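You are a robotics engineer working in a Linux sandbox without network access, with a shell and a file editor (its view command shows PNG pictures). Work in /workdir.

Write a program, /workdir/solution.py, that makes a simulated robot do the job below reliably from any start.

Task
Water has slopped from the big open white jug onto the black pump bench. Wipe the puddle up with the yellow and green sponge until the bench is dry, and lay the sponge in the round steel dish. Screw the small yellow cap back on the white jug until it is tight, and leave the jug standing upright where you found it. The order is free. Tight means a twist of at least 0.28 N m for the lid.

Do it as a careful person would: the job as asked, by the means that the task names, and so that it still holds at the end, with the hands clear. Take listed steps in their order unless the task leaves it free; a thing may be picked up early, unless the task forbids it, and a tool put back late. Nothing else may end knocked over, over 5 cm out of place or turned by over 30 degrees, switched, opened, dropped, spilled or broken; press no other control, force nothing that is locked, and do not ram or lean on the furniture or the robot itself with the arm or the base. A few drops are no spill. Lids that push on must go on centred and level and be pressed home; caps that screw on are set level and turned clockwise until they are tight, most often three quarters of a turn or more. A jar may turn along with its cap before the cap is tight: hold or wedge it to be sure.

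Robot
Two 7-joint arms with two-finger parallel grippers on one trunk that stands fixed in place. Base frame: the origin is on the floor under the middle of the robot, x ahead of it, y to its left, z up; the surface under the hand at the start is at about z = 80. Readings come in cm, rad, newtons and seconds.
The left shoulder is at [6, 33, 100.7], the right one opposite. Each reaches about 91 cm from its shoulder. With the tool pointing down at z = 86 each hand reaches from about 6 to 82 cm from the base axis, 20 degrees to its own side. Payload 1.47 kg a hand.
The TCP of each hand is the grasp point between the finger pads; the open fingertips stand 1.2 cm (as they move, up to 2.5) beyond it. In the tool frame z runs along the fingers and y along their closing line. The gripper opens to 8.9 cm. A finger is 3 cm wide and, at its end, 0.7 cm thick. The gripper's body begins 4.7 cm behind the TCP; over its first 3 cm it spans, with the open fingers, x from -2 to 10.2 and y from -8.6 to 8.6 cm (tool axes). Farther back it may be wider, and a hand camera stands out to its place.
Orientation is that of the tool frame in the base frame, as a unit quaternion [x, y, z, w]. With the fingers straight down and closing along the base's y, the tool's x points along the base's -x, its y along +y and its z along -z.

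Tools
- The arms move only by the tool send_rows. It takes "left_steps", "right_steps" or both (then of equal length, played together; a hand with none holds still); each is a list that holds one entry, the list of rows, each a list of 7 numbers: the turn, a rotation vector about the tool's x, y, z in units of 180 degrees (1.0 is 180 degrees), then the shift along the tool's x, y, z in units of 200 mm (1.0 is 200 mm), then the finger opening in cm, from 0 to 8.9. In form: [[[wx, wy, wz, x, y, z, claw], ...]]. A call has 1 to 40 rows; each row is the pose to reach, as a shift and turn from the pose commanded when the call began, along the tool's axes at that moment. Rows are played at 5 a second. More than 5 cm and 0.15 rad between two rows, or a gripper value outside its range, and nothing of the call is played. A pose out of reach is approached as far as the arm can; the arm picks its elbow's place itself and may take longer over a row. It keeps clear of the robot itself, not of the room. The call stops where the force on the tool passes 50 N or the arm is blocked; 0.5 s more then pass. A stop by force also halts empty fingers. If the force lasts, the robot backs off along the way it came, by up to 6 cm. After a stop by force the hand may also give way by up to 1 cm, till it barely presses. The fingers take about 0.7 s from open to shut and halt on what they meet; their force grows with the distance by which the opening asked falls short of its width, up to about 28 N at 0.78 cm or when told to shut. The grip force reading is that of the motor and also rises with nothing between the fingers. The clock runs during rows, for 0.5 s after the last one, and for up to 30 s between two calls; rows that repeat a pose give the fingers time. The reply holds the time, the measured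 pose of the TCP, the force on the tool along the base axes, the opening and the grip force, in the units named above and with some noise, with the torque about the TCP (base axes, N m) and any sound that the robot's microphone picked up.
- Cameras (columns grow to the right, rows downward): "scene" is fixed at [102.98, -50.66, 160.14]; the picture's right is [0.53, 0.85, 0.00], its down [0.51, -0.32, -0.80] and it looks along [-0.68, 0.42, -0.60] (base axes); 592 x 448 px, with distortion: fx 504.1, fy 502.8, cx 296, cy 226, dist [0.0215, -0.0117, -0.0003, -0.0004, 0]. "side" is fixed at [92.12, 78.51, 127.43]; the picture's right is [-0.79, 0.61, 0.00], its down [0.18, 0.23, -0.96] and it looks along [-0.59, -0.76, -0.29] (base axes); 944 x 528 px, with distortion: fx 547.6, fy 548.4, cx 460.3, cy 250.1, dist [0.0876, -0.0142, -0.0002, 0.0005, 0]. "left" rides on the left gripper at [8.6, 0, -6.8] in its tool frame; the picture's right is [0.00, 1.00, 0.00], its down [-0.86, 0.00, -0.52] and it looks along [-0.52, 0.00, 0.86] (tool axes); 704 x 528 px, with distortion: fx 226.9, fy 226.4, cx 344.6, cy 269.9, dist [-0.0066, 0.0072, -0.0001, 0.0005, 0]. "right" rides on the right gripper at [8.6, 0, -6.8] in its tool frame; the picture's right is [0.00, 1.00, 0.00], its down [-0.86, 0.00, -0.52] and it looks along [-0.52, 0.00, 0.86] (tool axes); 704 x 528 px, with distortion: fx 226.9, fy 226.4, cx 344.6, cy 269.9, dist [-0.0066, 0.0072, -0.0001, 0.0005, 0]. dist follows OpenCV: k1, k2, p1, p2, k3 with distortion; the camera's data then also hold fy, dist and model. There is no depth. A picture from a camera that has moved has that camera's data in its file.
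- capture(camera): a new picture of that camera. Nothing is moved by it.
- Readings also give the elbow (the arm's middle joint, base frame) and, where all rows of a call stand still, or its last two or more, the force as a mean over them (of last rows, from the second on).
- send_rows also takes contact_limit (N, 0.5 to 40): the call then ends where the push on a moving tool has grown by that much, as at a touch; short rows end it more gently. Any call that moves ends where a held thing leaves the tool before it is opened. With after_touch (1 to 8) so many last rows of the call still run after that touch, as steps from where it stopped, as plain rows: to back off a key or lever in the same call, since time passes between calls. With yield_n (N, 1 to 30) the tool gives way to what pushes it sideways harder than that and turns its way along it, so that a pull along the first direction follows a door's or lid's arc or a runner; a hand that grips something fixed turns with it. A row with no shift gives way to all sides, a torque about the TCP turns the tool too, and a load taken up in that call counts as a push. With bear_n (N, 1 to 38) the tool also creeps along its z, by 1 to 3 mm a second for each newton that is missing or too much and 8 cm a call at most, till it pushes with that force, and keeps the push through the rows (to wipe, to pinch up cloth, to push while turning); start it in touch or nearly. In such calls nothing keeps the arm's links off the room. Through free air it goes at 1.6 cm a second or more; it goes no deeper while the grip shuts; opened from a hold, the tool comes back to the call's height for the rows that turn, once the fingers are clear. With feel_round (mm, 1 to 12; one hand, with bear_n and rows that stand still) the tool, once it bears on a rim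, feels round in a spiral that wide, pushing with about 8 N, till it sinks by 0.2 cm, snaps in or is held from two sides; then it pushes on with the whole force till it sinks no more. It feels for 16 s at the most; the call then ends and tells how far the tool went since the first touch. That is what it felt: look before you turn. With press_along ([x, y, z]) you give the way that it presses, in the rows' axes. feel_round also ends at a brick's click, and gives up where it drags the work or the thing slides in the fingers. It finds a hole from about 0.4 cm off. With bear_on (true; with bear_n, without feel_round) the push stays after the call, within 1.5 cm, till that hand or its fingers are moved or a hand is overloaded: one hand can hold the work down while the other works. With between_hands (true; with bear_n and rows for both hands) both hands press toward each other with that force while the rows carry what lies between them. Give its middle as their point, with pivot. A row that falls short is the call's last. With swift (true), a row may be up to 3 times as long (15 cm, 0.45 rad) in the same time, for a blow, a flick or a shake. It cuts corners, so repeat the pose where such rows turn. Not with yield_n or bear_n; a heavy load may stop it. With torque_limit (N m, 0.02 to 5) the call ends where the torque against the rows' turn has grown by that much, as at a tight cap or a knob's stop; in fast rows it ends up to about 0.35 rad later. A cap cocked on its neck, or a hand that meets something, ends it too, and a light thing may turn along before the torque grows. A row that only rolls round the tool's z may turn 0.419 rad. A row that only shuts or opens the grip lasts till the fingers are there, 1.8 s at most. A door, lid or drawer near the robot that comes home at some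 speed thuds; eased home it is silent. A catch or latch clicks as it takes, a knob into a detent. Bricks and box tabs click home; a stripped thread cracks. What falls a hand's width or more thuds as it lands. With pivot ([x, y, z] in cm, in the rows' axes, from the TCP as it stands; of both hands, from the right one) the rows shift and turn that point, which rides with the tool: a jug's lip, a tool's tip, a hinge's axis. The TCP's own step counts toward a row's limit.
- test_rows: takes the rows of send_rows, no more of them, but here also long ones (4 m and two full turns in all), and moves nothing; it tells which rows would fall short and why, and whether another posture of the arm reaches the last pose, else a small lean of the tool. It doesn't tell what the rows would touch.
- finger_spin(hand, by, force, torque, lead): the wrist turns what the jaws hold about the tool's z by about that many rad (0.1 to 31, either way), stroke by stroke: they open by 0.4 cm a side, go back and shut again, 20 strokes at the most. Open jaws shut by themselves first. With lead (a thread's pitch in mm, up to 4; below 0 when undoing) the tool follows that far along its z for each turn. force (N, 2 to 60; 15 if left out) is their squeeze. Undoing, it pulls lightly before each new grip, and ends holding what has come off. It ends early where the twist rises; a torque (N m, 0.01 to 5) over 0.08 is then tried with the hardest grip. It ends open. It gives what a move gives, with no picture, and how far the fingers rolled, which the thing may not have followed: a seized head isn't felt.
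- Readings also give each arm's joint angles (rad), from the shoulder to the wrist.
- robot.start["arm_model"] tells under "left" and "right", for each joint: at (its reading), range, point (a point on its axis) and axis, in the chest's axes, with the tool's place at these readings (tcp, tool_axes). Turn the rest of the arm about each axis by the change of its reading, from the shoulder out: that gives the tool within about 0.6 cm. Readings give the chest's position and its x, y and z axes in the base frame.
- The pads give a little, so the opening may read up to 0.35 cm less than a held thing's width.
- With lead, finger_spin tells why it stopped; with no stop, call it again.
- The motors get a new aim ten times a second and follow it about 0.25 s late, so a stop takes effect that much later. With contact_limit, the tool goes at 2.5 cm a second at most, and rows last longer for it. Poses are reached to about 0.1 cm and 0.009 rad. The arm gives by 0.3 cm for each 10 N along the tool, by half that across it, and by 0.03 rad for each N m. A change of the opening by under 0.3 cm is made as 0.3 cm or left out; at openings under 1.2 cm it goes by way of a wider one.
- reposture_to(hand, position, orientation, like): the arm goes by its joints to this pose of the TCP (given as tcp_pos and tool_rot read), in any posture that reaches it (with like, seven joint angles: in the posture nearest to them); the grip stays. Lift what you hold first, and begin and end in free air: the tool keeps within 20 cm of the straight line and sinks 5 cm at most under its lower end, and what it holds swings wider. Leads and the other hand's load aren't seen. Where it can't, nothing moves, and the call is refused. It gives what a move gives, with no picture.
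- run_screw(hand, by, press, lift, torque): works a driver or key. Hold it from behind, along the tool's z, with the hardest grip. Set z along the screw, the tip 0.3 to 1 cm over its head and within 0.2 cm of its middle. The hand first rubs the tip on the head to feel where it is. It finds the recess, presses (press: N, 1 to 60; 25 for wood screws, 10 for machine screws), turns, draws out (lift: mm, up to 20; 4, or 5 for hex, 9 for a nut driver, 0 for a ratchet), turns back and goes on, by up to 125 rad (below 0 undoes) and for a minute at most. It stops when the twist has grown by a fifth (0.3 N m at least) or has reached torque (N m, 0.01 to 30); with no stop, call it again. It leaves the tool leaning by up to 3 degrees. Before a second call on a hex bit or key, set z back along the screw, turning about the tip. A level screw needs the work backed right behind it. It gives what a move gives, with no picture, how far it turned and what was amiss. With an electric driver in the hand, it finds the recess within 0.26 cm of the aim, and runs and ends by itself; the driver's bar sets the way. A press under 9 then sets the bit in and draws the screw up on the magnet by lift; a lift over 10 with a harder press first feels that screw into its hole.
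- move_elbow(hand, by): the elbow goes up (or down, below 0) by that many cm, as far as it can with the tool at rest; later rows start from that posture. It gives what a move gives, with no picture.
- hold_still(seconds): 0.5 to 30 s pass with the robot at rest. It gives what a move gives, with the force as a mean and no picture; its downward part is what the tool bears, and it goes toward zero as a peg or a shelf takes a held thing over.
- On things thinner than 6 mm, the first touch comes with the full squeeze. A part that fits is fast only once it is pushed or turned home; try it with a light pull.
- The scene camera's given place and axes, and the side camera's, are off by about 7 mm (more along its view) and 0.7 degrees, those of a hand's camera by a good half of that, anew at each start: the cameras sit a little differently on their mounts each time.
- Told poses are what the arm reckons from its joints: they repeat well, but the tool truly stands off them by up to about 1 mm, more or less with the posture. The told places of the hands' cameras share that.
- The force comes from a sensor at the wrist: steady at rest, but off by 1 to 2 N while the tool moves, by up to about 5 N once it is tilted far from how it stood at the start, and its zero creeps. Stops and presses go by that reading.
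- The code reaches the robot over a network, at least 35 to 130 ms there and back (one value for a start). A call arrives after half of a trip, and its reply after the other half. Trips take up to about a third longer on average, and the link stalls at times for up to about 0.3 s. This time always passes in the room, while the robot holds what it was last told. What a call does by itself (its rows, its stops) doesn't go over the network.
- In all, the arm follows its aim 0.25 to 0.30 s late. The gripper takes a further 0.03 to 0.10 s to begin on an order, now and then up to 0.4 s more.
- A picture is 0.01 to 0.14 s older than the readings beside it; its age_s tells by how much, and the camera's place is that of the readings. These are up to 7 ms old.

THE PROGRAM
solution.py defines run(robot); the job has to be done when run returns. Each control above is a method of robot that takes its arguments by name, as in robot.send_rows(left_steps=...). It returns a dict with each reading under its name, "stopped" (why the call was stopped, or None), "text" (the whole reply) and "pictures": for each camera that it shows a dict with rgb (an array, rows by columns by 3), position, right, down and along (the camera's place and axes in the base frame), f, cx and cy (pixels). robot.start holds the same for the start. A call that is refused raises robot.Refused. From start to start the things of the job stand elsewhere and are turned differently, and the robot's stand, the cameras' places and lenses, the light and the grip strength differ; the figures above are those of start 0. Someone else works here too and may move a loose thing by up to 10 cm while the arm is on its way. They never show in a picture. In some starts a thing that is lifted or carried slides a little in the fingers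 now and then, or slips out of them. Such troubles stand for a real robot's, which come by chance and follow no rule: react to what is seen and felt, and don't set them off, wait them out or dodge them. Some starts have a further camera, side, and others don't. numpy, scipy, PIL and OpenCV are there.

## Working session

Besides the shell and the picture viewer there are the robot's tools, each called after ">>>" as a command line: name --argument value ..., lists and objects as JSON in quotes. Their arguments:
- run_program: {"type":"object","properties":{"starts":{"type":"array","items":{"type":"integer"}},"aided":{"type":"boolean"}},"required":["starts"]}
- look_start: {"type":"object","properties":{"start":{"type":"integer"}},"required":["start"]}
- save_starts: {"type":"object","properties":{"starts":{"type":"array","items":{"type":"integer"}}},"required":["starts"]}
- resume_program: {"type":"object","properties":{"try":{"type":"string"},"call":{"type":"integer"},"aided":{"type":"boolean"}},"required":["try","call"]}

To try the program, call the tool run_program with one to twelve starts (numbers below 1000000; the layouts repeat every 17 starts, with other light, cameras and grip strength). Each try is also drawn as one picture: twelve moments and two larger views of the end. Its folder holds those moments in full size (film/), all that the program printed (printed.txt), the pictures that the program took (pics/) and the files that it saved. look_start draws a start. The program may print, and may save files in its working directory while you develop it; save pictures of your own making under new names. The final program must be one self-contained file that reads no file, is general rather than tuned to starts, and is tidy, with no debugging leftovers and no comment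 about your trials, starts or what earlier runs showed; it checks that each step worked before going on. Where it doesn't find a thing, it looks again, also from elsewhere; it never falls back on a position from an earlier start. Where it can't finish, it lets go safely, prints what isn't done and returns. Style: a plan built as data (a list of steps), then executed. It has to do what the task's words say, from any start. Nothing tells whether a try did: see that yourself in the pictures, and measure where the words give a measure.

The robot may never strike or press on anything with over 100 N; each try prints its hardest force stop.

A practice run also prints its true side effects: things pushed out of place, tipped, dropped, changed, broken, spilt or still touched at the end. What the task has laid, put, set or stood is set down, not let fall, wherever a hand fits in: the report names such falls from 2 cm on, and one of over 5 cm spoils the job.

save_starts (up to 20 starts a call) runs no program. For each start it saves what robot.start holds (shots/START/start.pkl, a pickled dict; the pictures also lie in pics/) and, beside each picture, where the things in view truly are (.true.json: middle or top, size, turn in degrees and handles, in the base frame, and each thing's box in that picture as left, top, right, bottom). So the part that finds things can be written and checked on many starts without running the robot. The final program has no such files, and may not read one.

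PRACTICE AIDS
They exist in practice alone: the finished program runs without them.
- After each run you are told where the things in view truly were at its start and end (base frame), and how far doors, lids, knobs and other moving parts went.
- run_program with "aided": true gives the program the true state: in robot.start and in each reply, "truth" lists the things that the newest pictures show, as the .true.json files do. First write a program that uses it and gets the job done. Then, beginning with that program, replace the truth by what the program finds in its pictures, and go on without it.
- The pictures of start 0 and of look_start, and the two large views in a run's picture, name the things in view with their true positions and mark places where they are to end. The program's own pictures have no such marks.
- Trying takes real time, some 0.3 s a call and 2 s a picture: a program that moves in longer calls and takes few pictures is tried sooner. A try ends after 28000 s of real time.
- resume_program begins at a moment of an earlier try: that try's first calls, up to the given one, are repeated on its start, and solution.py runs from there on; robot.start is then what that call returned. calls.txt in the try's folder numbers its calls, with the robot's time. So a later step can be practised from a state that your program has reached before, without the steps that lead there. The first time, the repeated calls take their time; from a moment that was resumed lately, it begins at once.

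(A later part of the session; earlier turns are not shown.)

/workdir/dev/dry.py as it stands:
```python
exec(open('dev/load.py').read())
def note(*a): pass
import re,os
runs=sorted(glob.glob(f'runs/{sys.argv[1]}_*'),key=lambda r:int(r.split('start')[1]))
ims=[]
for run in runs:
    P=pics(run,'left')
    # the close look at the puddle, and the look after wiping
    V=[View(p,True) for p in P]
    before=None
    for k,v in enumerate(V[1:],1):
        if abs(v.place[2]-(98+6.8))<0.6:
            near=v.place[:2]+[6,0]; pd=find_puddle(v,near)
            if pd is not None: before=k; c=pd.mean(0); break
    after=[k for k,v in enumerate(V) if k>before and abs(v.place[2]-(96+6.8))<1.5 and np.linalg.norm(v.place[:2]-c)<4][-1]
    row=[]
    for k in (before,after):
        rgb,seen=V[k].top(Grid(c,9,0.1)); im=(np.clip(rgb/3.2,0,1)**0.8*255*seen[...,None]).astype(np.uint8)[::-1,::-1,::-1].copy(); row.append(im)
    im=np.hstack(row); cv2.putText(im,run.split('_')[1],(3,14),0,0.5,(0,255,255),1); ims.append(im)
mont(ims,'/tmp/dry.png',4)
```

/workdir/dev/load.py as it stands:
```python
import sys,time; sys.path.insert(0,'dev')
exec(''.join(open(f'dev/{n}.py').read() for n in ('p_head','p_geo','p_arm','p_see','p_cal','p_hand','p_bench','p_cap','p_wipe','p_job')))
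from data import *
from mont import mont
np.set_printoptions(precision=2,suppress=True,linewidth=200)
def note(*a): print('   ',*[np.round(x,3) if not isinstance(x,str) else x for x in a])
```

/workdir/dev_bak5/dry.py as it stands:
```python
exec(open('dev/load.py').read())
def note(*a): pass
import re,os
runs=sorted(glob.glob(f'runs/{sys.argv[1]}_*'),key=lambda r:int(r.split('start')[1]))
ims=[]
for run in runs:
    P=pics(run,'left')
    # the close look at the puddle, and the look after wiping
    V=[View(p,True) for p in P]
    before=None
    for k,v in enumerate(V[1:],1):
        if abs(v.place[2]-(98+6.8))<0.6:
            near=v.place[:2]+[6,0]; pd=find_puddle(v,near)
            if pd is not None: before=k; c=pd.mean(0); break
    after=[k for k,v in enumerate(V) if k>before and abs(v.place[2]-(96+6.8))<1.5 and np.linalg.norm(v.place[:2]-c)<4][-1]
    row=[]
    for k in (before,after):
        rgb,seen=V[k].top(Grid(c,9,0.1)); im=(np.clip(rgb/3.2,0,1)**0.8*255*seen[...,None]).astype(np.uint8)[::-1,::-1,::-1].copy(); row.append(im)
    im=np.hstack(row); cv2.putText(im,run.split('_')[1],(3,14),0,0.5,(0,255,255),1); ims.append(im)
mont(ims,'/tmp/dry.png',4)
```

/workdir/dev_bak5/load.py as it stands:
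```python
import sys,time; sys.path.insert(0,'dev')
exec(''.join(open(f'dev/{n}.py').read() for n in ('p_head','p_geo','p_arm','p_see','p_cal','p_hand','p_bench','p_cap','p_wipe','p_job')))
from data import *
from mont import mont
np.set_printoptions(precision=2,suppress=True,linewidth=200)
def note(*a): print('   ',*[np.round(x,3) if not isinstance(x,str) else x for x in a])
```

>>> run_program --starts '[1015,1016,1017,1018,1019,1020,1021,1022,1023,1024,1025,1026]'

```text
start 1015: the program ran to its end; ended at 156 s after 91 calls; force stops 0; side effects: none; picture: runs/033_start1015/film.png
truly, at the start (base frame, cm): sponge middle [39.2, -17.7, 81.6]; steel parts dish middle [42.9, 38.7, 82.1], turned -167.0 degrees; water jug middle [49.9, -42.7, 93.4], turned 104.0 degrees
truly, at the end (base frame, cm): sponge middle [43.1, 38.8, 83.0]; steel parts dish middle [42.9, 38.7, 82.1], turned -167.0 degrees; water jug middle [49.9, -42.7, 93.4], turned 104.0 degrees; lid middle [49.9, -42.7, 106.1], turned -179.0 degrees
truly, parts that move: gauge coupler first cam lever turns from 0 (shut) to 125 (open) degrees: 0 at the start, 0 to 0 on the way, 0 at the end; gauge coupler second cam lever turns from 0 (shut) to 125 (open) degrees: 0 at the start, 0 to 0 on the way, 0 at the end; test valve lever turns from 0 (shut) to 90 (open) degrees: 0 at the start, 0 to 0 on the way, 0 at the end; spare clamp screw turns from 0 (shut) to 720 (open) degrees: 0 at the start, 0 to 0 on the way, 0 at the end; spare clamp screw turns from 0 (shut) to 720 (open) degrees: 0 at the start, 0 to 0 on the way, 0 at the end; dust cap second cam lever turns from 0 (shut) to 125 (open) degrees: -0 at the start, -0 to -0 on the way, -0 at the end; dust cap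 first cam lever turns from 0 (shut) to 125 (open) degrees: -0 at the start, -0 to -0 on the way, -0 at the end; gauge needle turns from 0 (shut) to 270 (open) degrees: 0 at the start, 0 to 0 on the way, 0 at the end
The jug is capped, the bench is dry and the sponge lies in the dish.

start 1016: the program ran to its end; ended at 176 s after 93 calls; force stops 0; side effects: none; picture: runs/033_start1016/film.png
truly, at the start (base frame, cm): sponge middle [42.6, -7.2, 81.6]; steel parts dish middle [48.0, 26.1, 82.1], turned 61.0 degrees; water jug middle [44.7, -35.2, 93.4], turned -154.0 degrees
truly, at the end (base frame, cm): sponge middle [47.9, 26.3, 83.0]; steel parts dish middle [48.0, 26.1, 82.1], turned 61.0 degrees; water jug middle [44.8, -35.2, 93.4], turned -155.0 degrees; lid middle [44.8, -35.2, 106.1], turned -174.0 degrees
truly, parts that move: pump outlet clamp screw turns from 0 (shut) to 720 (open) degrees: 630 at the start, 630 to 630 on the way, 630 at the end; gauge coupler first cam lever turns from 0 (shut) to 125 (open) degrees: 0 at the start, 0 to 0 on the way, 0 at the end; gauge coupler second cam lever turns from 0 (shut) to 125 (open) degrees: 0 at the start, 0 to 0 on the way, 0 at the end; test valve lever turns from 0 (shut) to 90 (open) degrees: 0 at the start, 0 to 0 on the way, 0 at the end; spare clamp screw turns from 0 (shut) to 720 (open) degrees: 0 at the start, 0 to 0 on the way, 0 at the end; spare clamp screw turns from 0 (shut) to 720 (open) degrees: 0 at the start, 0 to 0 on the way, 0 at the end; dust cap second cam lever turns from 0 (shut) to 125 (open) degrees: -0 at the start, -0 to -0 on the way, -0 at the end; gauge needle turns from 0 (shut) to 270 (open) degrees: 0 at the start, 0 to 0 on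 the way, 0 at the end
The jug is capped, the bench is dry and the sponge lies in the dish.

start 1017: the program ran to its end; ended at 154 s after 89 calls; force stops 0; side effects: none; picture: runs/033_start1017/film.png
truly, at the start (base frame, cm): sponge middle [44.5, -16.3, 81.6]; steel parts dish middle [51.1, 52.8, 82.1], turned 101.0 degrees; water jug middle [48.6, -43.4, 93.4], turned 38.0 degrees
truly, at the end (base frame, cm): sponge middle [51.1, 53.1, 83.0]; steel parts dish middle [51.1, 52.8, 82.1], turned 101.0 degrees; water jug middle [48.6, -43.4, 93.4], turned 38.0 degrees; lid middle [48.6, -43.4, 106.1], turned 174.0 degrees
truly, parts that move: gauge coupler first cam lever turns from 0 (shut) to 125 (open) degrees: 0 at the start, 0 to 0 on the way, 0 at the end; gauge coupler second cam lever turns from 0 (shut) to 125 (open) degrees: 0 at the start, 0 to 0 on the way, 0 at the end; test valve lever turns from 0 (shut) to 90 (open) degrees: 0 at the start, 0 to 0 on the way, 0 at the end; dust cap second cam lever turns from 0 (shut) to 125 (open) degrees: -0 at the start, -0 to -0 on the way, -0 at the end; dust cap first cam lever turns from 0 (shut) to 125 (open) degrees: -0 at the start, -0 to -0 on the way, -0 at the end; gauge needle turns from 0 (shut) to 270 (open) degrees: 0 at the start, 0 to 0 on the way, 0 at the end; spare clamp screw turns from 0 (shut) to 720 (open) degrees: 0 at the start, 0 to 0 on the way, 0 at the end; pump outlet clamp screw turns from 0 (shut) to 720 (open) degrees: 630 at the start, 630 to 630 on the way, 630 at the end
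The jug is capped, the bench is dry and the sponge lies in the dish.

start 1018: the program ran to its end; ended at 261 s after 143 calls; force stops 0; side effects: none; picture: runs/033_start1018/film.png
truly, at the start (base frame, cm): sponge middle [52.9, -6.3, 81.6]; steel parts dish middle [53.5, 42.2, 82.1], turned -83.0 degrees; water jug middle [41.4, -53.2, 93.4], turned -92.0 degrees
truly, at the end (base frame, cm): sponge middle [53.3, 42.3, 83.0]; steel parts dish middle [53.5, 42.2, 82.1], turned -83.0 degrees; water jug middle [41.5, -53.0, 93.4], turned -94.0 degrees; lid middle [41.5, -53.0, 106.1], turned -141.0 degrees
truly, parts that move: gauge coupler first cam lever turns from 0 (shut) to 125 (open) degrees: 0 at the start, 0 to 0 on the way, 0 at the end; gauge coupler second cam lever turns from 0 (shut) to 125 (open) degrees: 0 at the start, 0 to 0 on the way, 0 at the end; test valve lever turns from 0 (shut) to 90 (open) degrees: 0 at the start, 0 to 0 on the way, 0 at the end; dust cap second cam lever turns from 0 (shut) to 125 (open) degrees: -0 at the start, -0 to -0 on the way, -0 at the end; dust cap first cam lever turns from 0 (shut) to 125 (open) degrees: -0 at the start, -0 to -0 on the way, -0 at the end; gauge needle turns from 0 (shut) to 270 (open) degrees: 0 at the start, 0 to 0 on the way, 0 at the end; spare clamp screw turns from 0 (shut) to 720 (open) degrees: 0 at the start, 0 to 0 on the way, 0 at the end; pump outlet clamp screw turns from 0 (shut) to 720 (open) degrees: 630 at the start, 630 to 630 on the way, 630 at the end
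The fingers are empty: the right hand did not reach [ 41.5 -53.2 111.8]: stopped in row 12 (right hand): the held thing left the tool; the commanded pose is now the measured one.
Trouble while trying to set the cap on the neck: the cap did not sit level on the neck.
The jug is capped, the bench is dry and the sponge lies in the dish.

start 1019: the program ran to its end; ended at 158 s after 92 calls; force stops 0; side effects: none; picture: runs/033_start1019/film.png
truly, at the start (base frame, cm): sponge middle [37.2, -14.1, 81.6]; steel parts dish middle [48.8, 21.5, 82.1], turned 117.0 degrees; water jug middle [41.6, -38.8, 93.4], turned 101.0 degrees; test valve lever middle [61.6, -3.5, 84.5], turned to 0.0 degrees (shut 0.0, open 90.0); dust cap second cam lever middle [59.9, 9.8, 81.8], turned to -0.0 degrees (shut 0.0, open 125.0); dust cap middle [62.5, 10.1, 81.8], turned -10.0 degrees
truly, at the end (base frame, cm): sponge middle [48.9, 21.5, 83.0]; steel parts dish middle [48.8, 21.5, 82.1], turned 117.0 degrees; water jug middle [41.6, -38.7, 93.4], turned 100.0 degrees; lid middle [41.6, -38.7, 106.1], turned -162.0 degrees
truly, parts that move: test valve lever turns from 0 (shut) to 90 (open) degrees: 0 at the start, 0 to 0 on the way, 0 at the end; dust cap second cam lever turns from 0 (shut) to 125 (open) degrees: -0 at the start, -0 to -0 on the way, -0 at the end; gauge coupler first cam lever turns from 0 (shut) to 125 (open) degrees: 0 at the start, 0 to 0 on the way, 0 at the end; pump outlet clamp screw turns from 0 (shut) to 720 (open) degrees: 630 at the start, 630 to 630 on the way, 630 at the end; gauge coupler second cam lever turns from 0 (shut) to 125 (open) degrees: 0 at the start, 0 to 0 on the way, 0 at the end; spare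 clamp screw turns from 0 (shut) to 720 (open) degrees: 0 at the start, 0 to 0 on the way, 0 at the end; spare clamp screw turns from 0 (shut) to 720 (open) degrees: 0 at the start, 0 to 0 on the way, 0 at the end; dust cap first cam lever turns from 0 (shut) to 125 (open) degrees: -0 at the start, -0 to -0 on the way, -0 at the end
The jug is capped, the bench is dry and the sponge lies in the dish.

start 1020: the program ran to its end; ended at 155 s after 89 calls; force stops 0; side effects: none; picture: runs/033_start1020/film.png
truly, at the start (base frame, cm): sponge middle [30.9, 7.8, 81.6]; steel parts dish middle [48.6, 39.5, 82.1], turned -147.0 degrees; water jug middle [49.3, -43.8, 93.4], turned 4.0 degrees
truly, at the end (base frame, cm): sponge middle [48.7, 39.7, 83.0]; steel parts dish middle [48.6, 39.5, 82.1], turned -147.0 degrees; water jug middle [49.4, -43.7, 93.4], turned 3.0 degrees; lid middle [49.4, -43.7, 106.1], turned 177.0 degrees
truly, parts that move: gauge coupler first cam lever turns from 0 (shut) to 125 (open) degrees: 0 at the start, 0 to 0 on the way, 0 at the end; gauge coupler second cam lever turns from 0 (shut) to 125 (open) degrees: 0 at the start, 0 to 0 on the way, 0 at the end; test valve lever turns from 0 (shut) to 90 (open) degrees: 0 at the start, 0 to 0 on the way, 0 at the end; dust cap second cam lever turns from 0 (shut) to 125 (open) degrees: -0 at the start, -0 to -0 on the way, -0 at the end; dust cap first cam lever turns from 0 (shut) to 125 (open) degrees: -0 at the start, -0 to -0 on the way, -0 at the end; strainer hose clamp screw turns from 0 (shut) to 720 (open) degrees: 630 at the start, 630 to 630 on the way, 630 at the end; gauge needle turns from 0 (shut) to 270 (open) degrees: 0 at the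 start, 0 to 0 on the way, 0 at the end; spare clamp screw turns from 0 (shut) to 720 (open) degrees: 0 at the start, 0 to 0 on the way, 0 at the end
The jug is capped, the bench is dry and the sponge lies in the dish.

start 1021: the program ran to its end; ended at 152 s after 89 calls; force stops 0; side effects: none; picture: runs/033_start1021/film.png
truly, at the start (base frame, cm): sponge middle [42.3, -4.6, 81.6]; steel parts dish middle [54.4, 29.1, 82.1], turned 110.0 degrees; water jug middle [47.0, -31.3, 93.4], turned -166.0 degrees
truly, at the end (base frame, cm): sponge middle [54.5, 29.2, 83.0]; steel parts dish middle [54.4, 29.1, 82.1], turned 110.0 degrees; water jug middle [47.0, -31.3, 93.4], turned -166.0 degrees; lid middle [47.0, -31.3, 106.1], turned -176.0 degrees
truly, parts that move: gauge coupler first cam lever turns from 0 (shut) to 125 (open) degrees: 0 at the start, 0 to 0 on the way, 0 at the end; pump outlet clamp screw turns from 0 (shut) to 720 (open) degrees: 630 at the start, 630 to 630 on the way, 630 at the end; gauge coupler second cam lever turns from 0 (shut) to 125 (open) degrees: 0 at the start, 0 to 0 on the way, 0 at the end; test valve lever turns from 0 (shut) to 90 (open) degrees: 0 at the start, 0 to 0 on the way, 0 at the end; spare clamp screw turns from 0 (shut) to 720 (open) degrees: 0 at the start, 0 to 0 on the way, 0 at the end; spare clamp screw turns from 0 (shut) to 720 (open) degrees: 0 at the start, 0 to 0 on the way, 0 at the end; dust cap second cam lever turns from 0 (shut) to 125 (open) degrees: -0 at the start, -0 to -0 on the way, -0 at the end; gauge needle turns from 0 (shut) to 270 (open) degrees: 0 at the start, 0 to 0 on the way, 0 at the end
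The jug is capped, the bench is dry and the sponge lies in the dish.

start 1022: the program ran to its end; ended at 154 s after 89 calls; force stops 0; side effects: none; picture: runs/033_start1022/film.png
truly, at the start (base frame, cm): sponge middle [43.0, -18.6, 81.6]; steel parts dish middle [53.1, 29.5, 82.1], turned -130.0 degrees; water jug middle [43.7, -45.7, 93.4], turned 52.0 degrees; test valve lever middle [61.6, -3.5, 84.5], turned to 0.0 degrees (shut 0.0, open 90.0); dust cap second cam lever middle [59.9, 9.8, 81.8], turned to -0.0 degrees (shut 0.0, open 125.0); dust cap middle [62.5, 10.1, 81.8], turned -10.0 degrees; battery plug middle [68.5, 23.7, 89.3], turned 90.0 degrees
truly, at the end (base frame, cm): sponge middle [53.3, 29.6, 83.0]; steel parts dish middle [53.1, 29.5, 82.1], turned -130.0 degrees; water jug middle [43.7, -45.7, 93.4], turned 52.0 degrees; lid middle [43.7, -45.7, 106.1], turned -172.0 degrees
truly, parts that move: test valve lever turns from 0 (shut) to 90 (open) degrees: 0 at the start, 0 to 0 on the way, 0 at the end; dust cap second cam lever turns from 0 (shut) to 125 (open) degrees: -0 at the start, -0 to -0 on the way, -0 at the end; gauge coupler first cam lever turns from 0 (shut) to 125 (open) degrees: 0 at the start, 0 to 0 on the way, 0 at the end; gauge coupler second cam lever turns from 0 (shut) to 125 (open) degrees: 0 at the start, 0 to 0 on the way, 0 at the end; spare clamp screw turns from 0 (shut) to 720 (open) degrees: 0 at the start, 0 to 0 on the way, 0 at the end; spare clamp screw turns from 0 (shut) to 720 (open) degrees: 0 at the start, 0 to 0 on the way, 0 at the end; dust cap first cam lever turns from 0 (shut) to 125 (open) degrees: -0 at the start, -0 to -0 on the way, -0 at the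 end; gauge needle turns from 0 (shut) to 270 (open) degrees: 0 at the start, 0 to 0 on the way, 0 at the end
The jug is capped, the bench is dry and the sponge lies in the dish.

start 1023: the program ran to its end; ended at 156 s after 92 calls; force stops 0; side effects: none; picture: runs/033_start1023/film.png
truly, at the start (base frame, cm): sponge middle [53.1, -15.5, 81.6]; steel parts dish middle [54.8, 43.7, 82.1], turned -81.0 degrees; water jug middle [51.3, -43.4, 93.4], turned -40.0 degrees
truly, at the end (base frame, cm): sponge middle [54.9, 43.8, 83.0]; steel parts dish middle [54.8, 43.7, 82.1], turned -81.0 degrees; water jug middle [51.3, -43.4, 93.4], turned -40.0 degrees; lid middle [51.3, -43.4, 106.1], turned -176.0 degrees
truly, parts that move: gauge coupler first cam lever turns from 0 (shut) to 125 (open) degrees: 0 at the start, 0 to 0 on the way, 0 at the end; gauge coupler second cam lever turns from 0 (shut) to 125 (open) degrees: 0 at the start, 0 to 0 on the way, 0 at the end; pump outlet clamp screw turns from 0 (shut) to 720 (open) degrees: 630 at the start, 630 to 630 on the way, 630 at the end; test valve lever turns from 0 (shut) to 90 (open) degrees: 0 at the start, 0 to 0 on the way, 0 at the end; spare clamp screw turns from 0 (shut) to 720 (open) degrees: 0 at the start, 0 to 0 on the way, 0 at the end; dust cap second cam lever turns from 0 (shut) to 125 (open) degrees: -0 at the start, -0 to -0 on the way, -0 at the end; dust cap first cam lever turns from 0 (shut) to 125 (open) degrees: -0 at the start, -0 to -0 on the way, -0 at the end; gauge needle turns from 0 (shut) to 270 (open) degrees: 0 at the start, 0 to 0 on the way, 0 at the end
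The jug is capped, the bench is dry and the sponge lies in the dish.

start 1024: the program ran to its end; ended at 158 s after 87 calls; force stops 0; side effects: none; picture: runs/033_start1024/film.png
truly, at the start (base frame, cm): sponge middle [53.3, -14.2, 81.6]; steel parts dish middle [55.4, 41.7, 82.1], turned 131.0 degrees; water jug middle [51.7, -30.0, 93.4], turned -10.0 degrees
truly, at the end (base frame, cm): sponge middle [55.5, 41.8, 83.0]; steel parts dish middle [55.4, 41.7, 82.1], turned 131.0 degrees; water jug middle [51.7, -30.0, 93.4], turned -10.0 degrees; lid middle [51.7, -30.0, 106.1], turned -164.0 degrees
truly, parts that move: gauge coupler first cam lever turns from 0 (shut) to 125 (open) degrees: 0 at the start, 0 to 0 on the way, 0 at the end; test valve lever turns from 0 (shut) to 90 (open) degrees: 0 at the start, 0 to 0 on the way, 0 at the end; gauge coupler second cam lever turns from 0 (shut) to 125 (open) degrees: 0 at the start, 0 to 0 on the way, 0 at the end; spare clamp screw turns from 0 (shut) to 720 (open) degrees: 0 at the start, 0 to 0 on the way, 0 at the end; pump outlet clamp screw turns from 0 (shut) to 720 (open) degrees: 630 at the start, 630 to 630 on the way, 630 at the end; spare clamp screw turns from 0 (shut) to 720 (open) degrees: 0 at the start, 0 to 0 on the way, 0 at the end; dust cap second cam lever turns from 0 (shut) to 125 (open) degrees: -0 at the start, -0 to -0 on the way, -0 at the end; dust cap first cam lever turns from 0 (shut) to 125 (open) degrees: -0 at the start, -0 to -0 on the way, -0 at the end
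The jug is capped, the bench is dry and the sponge lies in the dish.

start 1025: the program ran to its end; ended at 254 s after 140 calls; force stops 0; side effects: none; picture: runs/033_start1025/film.png
truly, at the start (base frame, cm): sponge middle [51.8, -8.2, 81.6]; steel parts dish middle [47.2, 36.3, 82.1], turned 143.0 degrees; water jug middle [45.0, -51.0, 93.4], turned 160.0 degrees; test valve lever middle [61.6, 1.5, 84.5], turned to 0.0 degrees (shut 0.0, open 90.0); gauge coupler middle [63.2, -1.0, 82.7], turned -177.0 degrees; gauge coupler first cam lever middle [60.9, -5.9, 81.8], turned to 0.0 degrees (shut 0.0, open 125.0)
truly, at the end (base frame, cm): sponge middle [47.3, 36.3, 83.0]; steel parts dish middle [47.2, 36.3, 82.1], turned 143.0 degrees; water jug middle [45.0, -51.0, 93.4], turned 161.0 degrees; lid middle [45.0, -51.0, 106.1], turned -68.0 degrees
truly, parts that move: test valve lever turns from 0 (shut) to 90 (open) degrees: 0 at the start, 0 to 0 on the way, 0 at the end; gauge coupler first cam lever turns from 0 (shut) to 125 (open) degrees: 0 at the start, 0 to 0 on the way, 0 at the end; gauge coupler second cam lever turns from 0 (shut) to 125 (open) degrees: 0 at the start, 0 to 0 on the way, 0 at the end; spare clamp screw turns from 0 (shut) to 720 (open) degrees: 0 at the start, 0 to 0 on the way, 0 at the end; spare clamp screw turns from 0 (shut) to 720 (open) degrees: 0 at the start, 0 to 0 on the way, 0 at the end; dust cap second cam lever turns from 0 (shut) to 125 (open) degrees: -0 at the start, -0 to -0 on the way, -0 at the end; dust cap first cam lever turns from 0 (shut) to 125 (open) degrees: -0 at the start, -0 to -0 on the way, -0 at the end; gauge needle turns from 0 (shut) to 270 (open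) degrees: 0 at the start, 0 to 0 on the way, 0 at the end
The fingers are empty: the right hand did not reach [ 45.  -51.  111.9]: stopped in row 10 (right hand): the held thing left the tool; the commanded pose is now the measured one.
Trouble while trying to set the cap on the neck: the cap did not sit level on the neck.
The jug is capped, the bench is dry and the sponge lies in the dish.

start 1026: the program ran to its end; ended at 161 s after 88 calls; force stops 0; side effects: none; picture: runs/033_start1026/film.png
truly, at the start (base frame, cm): sponge middle [32.1, -17.9, 81.6]; steel parts dish middle [49.0, 28.9, 82.1], turned -40.0 degrees; water jug middle [42.0, -39.3, 93.4], turned 117.0 degrees; test valve lever middle [56.6, -3.5, 84.5], turned to 0.0 degrees (shut 0.0, open 90.0); dust cap second cam lever middle [54.9, 9.8, 81.8], turned to -0.0 degrees (shut 0.0, open 125.0); battery plug middle [63.5, 23.8, 89.3], turned 90.0 degrees; dust cap middle [57.5, 10.1, 81.8], turned -10.0 degrees; dust cap first cam lever middle [59.9, 8.9, 81.8], turned to -0.0 degrees (shut 0.0, open 125.0); gauge coupler middle [58.2, -6.0, 82.7], turned -177.0 degrees; battery lead middle [69.4, 34.3, 98.7]
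truly, at the end (base frame, cm): sponge middle [49.1, 28.8, 83.0]; steel parts dish middle [49.0, 28.9, 82.1], turned -40.0 degrees; water jug middle [42.1, -39.3, 93.4], turned 117.0 degrees; lid middle [42.1, -39.3, 106.1], turned -179.0 degrees
truly, parts that move: test valve lever turns from 0 (shut) to 90 (open) degrees: 0 at the start, 0 to 0 on the way, 0 at the end; dust cap second cam lever turns from 0 (shut) to 125 (open) degrees: -0 at the start, -0 to -0 on the way, -0 at the end; dust cap first cam lever turns from 0 (shut) to 125 (open) degrees: -0 at the start, -0 to -0 on the way, -0 at the end; pump outlet clamp screw turns from 0 (shut) to 720 (open) degrees: 630 at the start, 630 to 630 on the way, 630 at the end; gauge coupler first cam lever turns from 0 (shut) to 125 (open) degrees: 0 at the start, 0 to 0 on the way, 0 at the end; gauge coupler second cam lever turns from 0 (shut) to 125 (open) degrees: 0 at the start, 0 to 0 on the way, 0 at the end; strainer hose clamp screw turns from 0 (shut) to 720 (open) degrees: 630 at the start, 630 to 630 on the way, 630 at the end; pump rocker switch turns from -12 (shut) to 12 (open) degrees: -12 at the start, -12 to -12 on the way, -12 at the end
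The jug is capped, the bench is dry and the sponge lies in the dish.
```

```bash
cd /workdir && python dev/dry.py 033; cmp solution.py dev/final_v2.py && cmp solution.py runs/033_start1026/solution.py && echo same; python - <<'E'
from PIL import Image
a,b=[Image.open(f'/workdir/runs/033_start{s}/film.png') for s in (1018,1025)]
W=Image.new('RGB',(a.width+b.width,a.height)); W.paste(a,(0,0)); W.paste(b,(a.width,0)); W=W.resize((W.width*3//4,W.height*3//4),Image.LANCZOS); W.save('/tmp/two.png')
E
head -c 1200 runs/033_start1018/calls.txt
```

```text
same
1 2.8 s send_rows
2 7.6 s send_rows
3 7.7 s capture
4 8.9 s send_rows
5 9.0 s capture
6 14.6 s send_rows
7 14.7 s capture
8 15.9 s send_rows
9 16.0 s capture
10 23.6 s send_rows
11 23.7 s capture
12 25.6 s send_rows
13 25.6 s capture
14 27.7 s send_rows
15 30.1 s send_rows
16 31.9 s send_rows
17 33.7 s send_rows
18 36.4 s send_rows
19 38.2 s send_rows
20 39.4 s send_rows
21 41.4 s send_rows
22 41.5 s capture
23 43.7 s send_rows
24 43.8 s capture
25 46.3 s send_rows
26 46.3 s capture
27 48.7 s send_rows
28 50.9 s send_rows
29 51.0 s capture
30 53.2 s send_rows
31 57.9 s send_rows
32 58.0 s capture
33 60.2 s send_rows
34 60.3 s capture
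35 62.1 s send_rows
36 64.5 s send_rows
37 66.1 s send_rows
38 67.7 s send_rows
39 73.7 s send_rows
40 73.8 s capture
41 79.0 s send_rows
42 80.2 s send_rows
43 82.6 s send_rows
44 84.0 s send_rows
45 85.2 s send_rows
46 88.0 s send_rows
47 90.4 s send_rows
48 92.0 s send_rows
49 93.2 s send_rows
50 96.7 s send_rows
51 98.9 s send_rows
52 100.5 s send_rows
53 103.9 s send_rows
54 105.5 s send_rows
55 106.7 s send_rows
56 110.1 s send_rows
57 112.5 s send_rows
58 113.9 s send_rows
59 115.5 s send_rows
60 119.3 s send_rows
61 119.4 s capture
62 121.3 s s
```

View /tmp/dry.png

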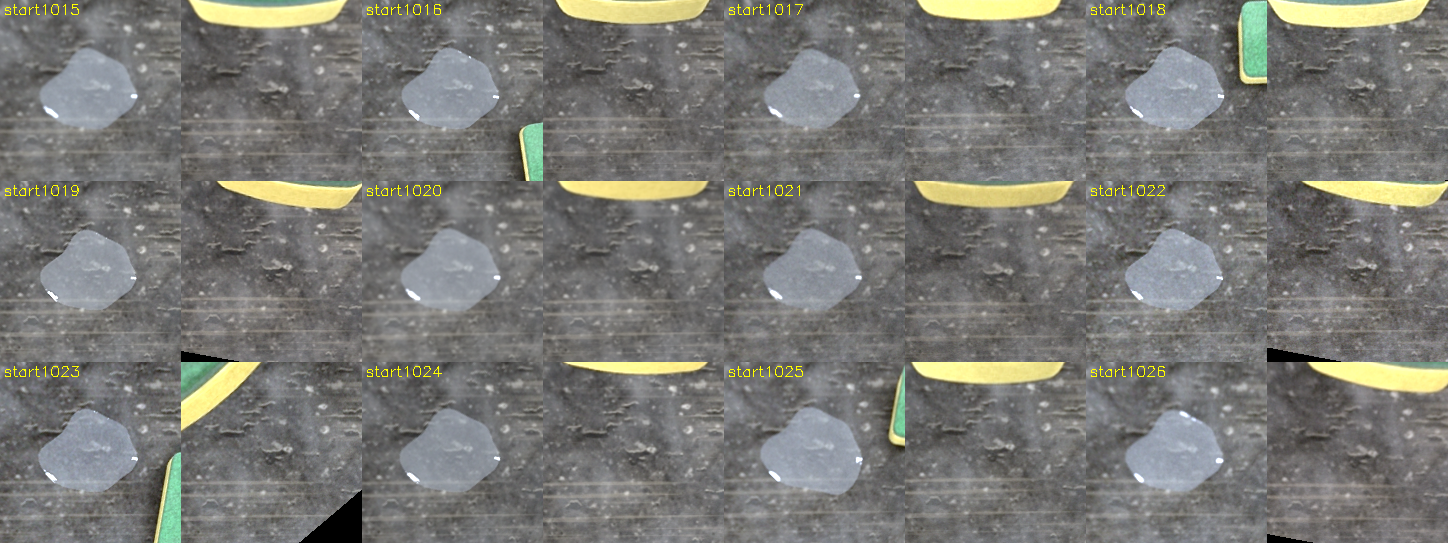

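View /tmp/two.png

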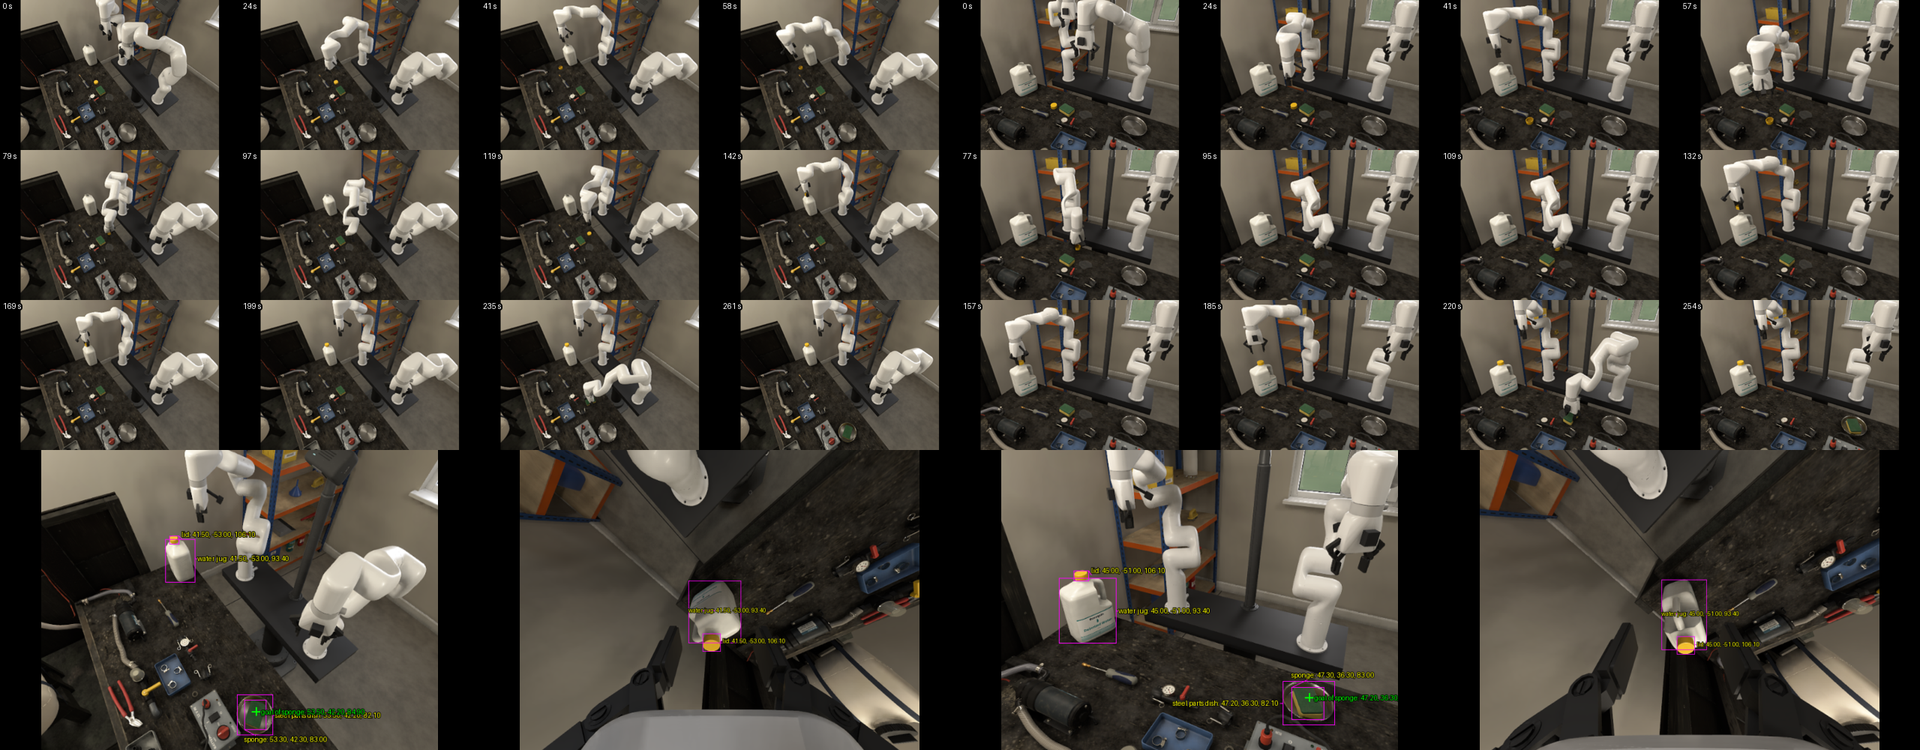

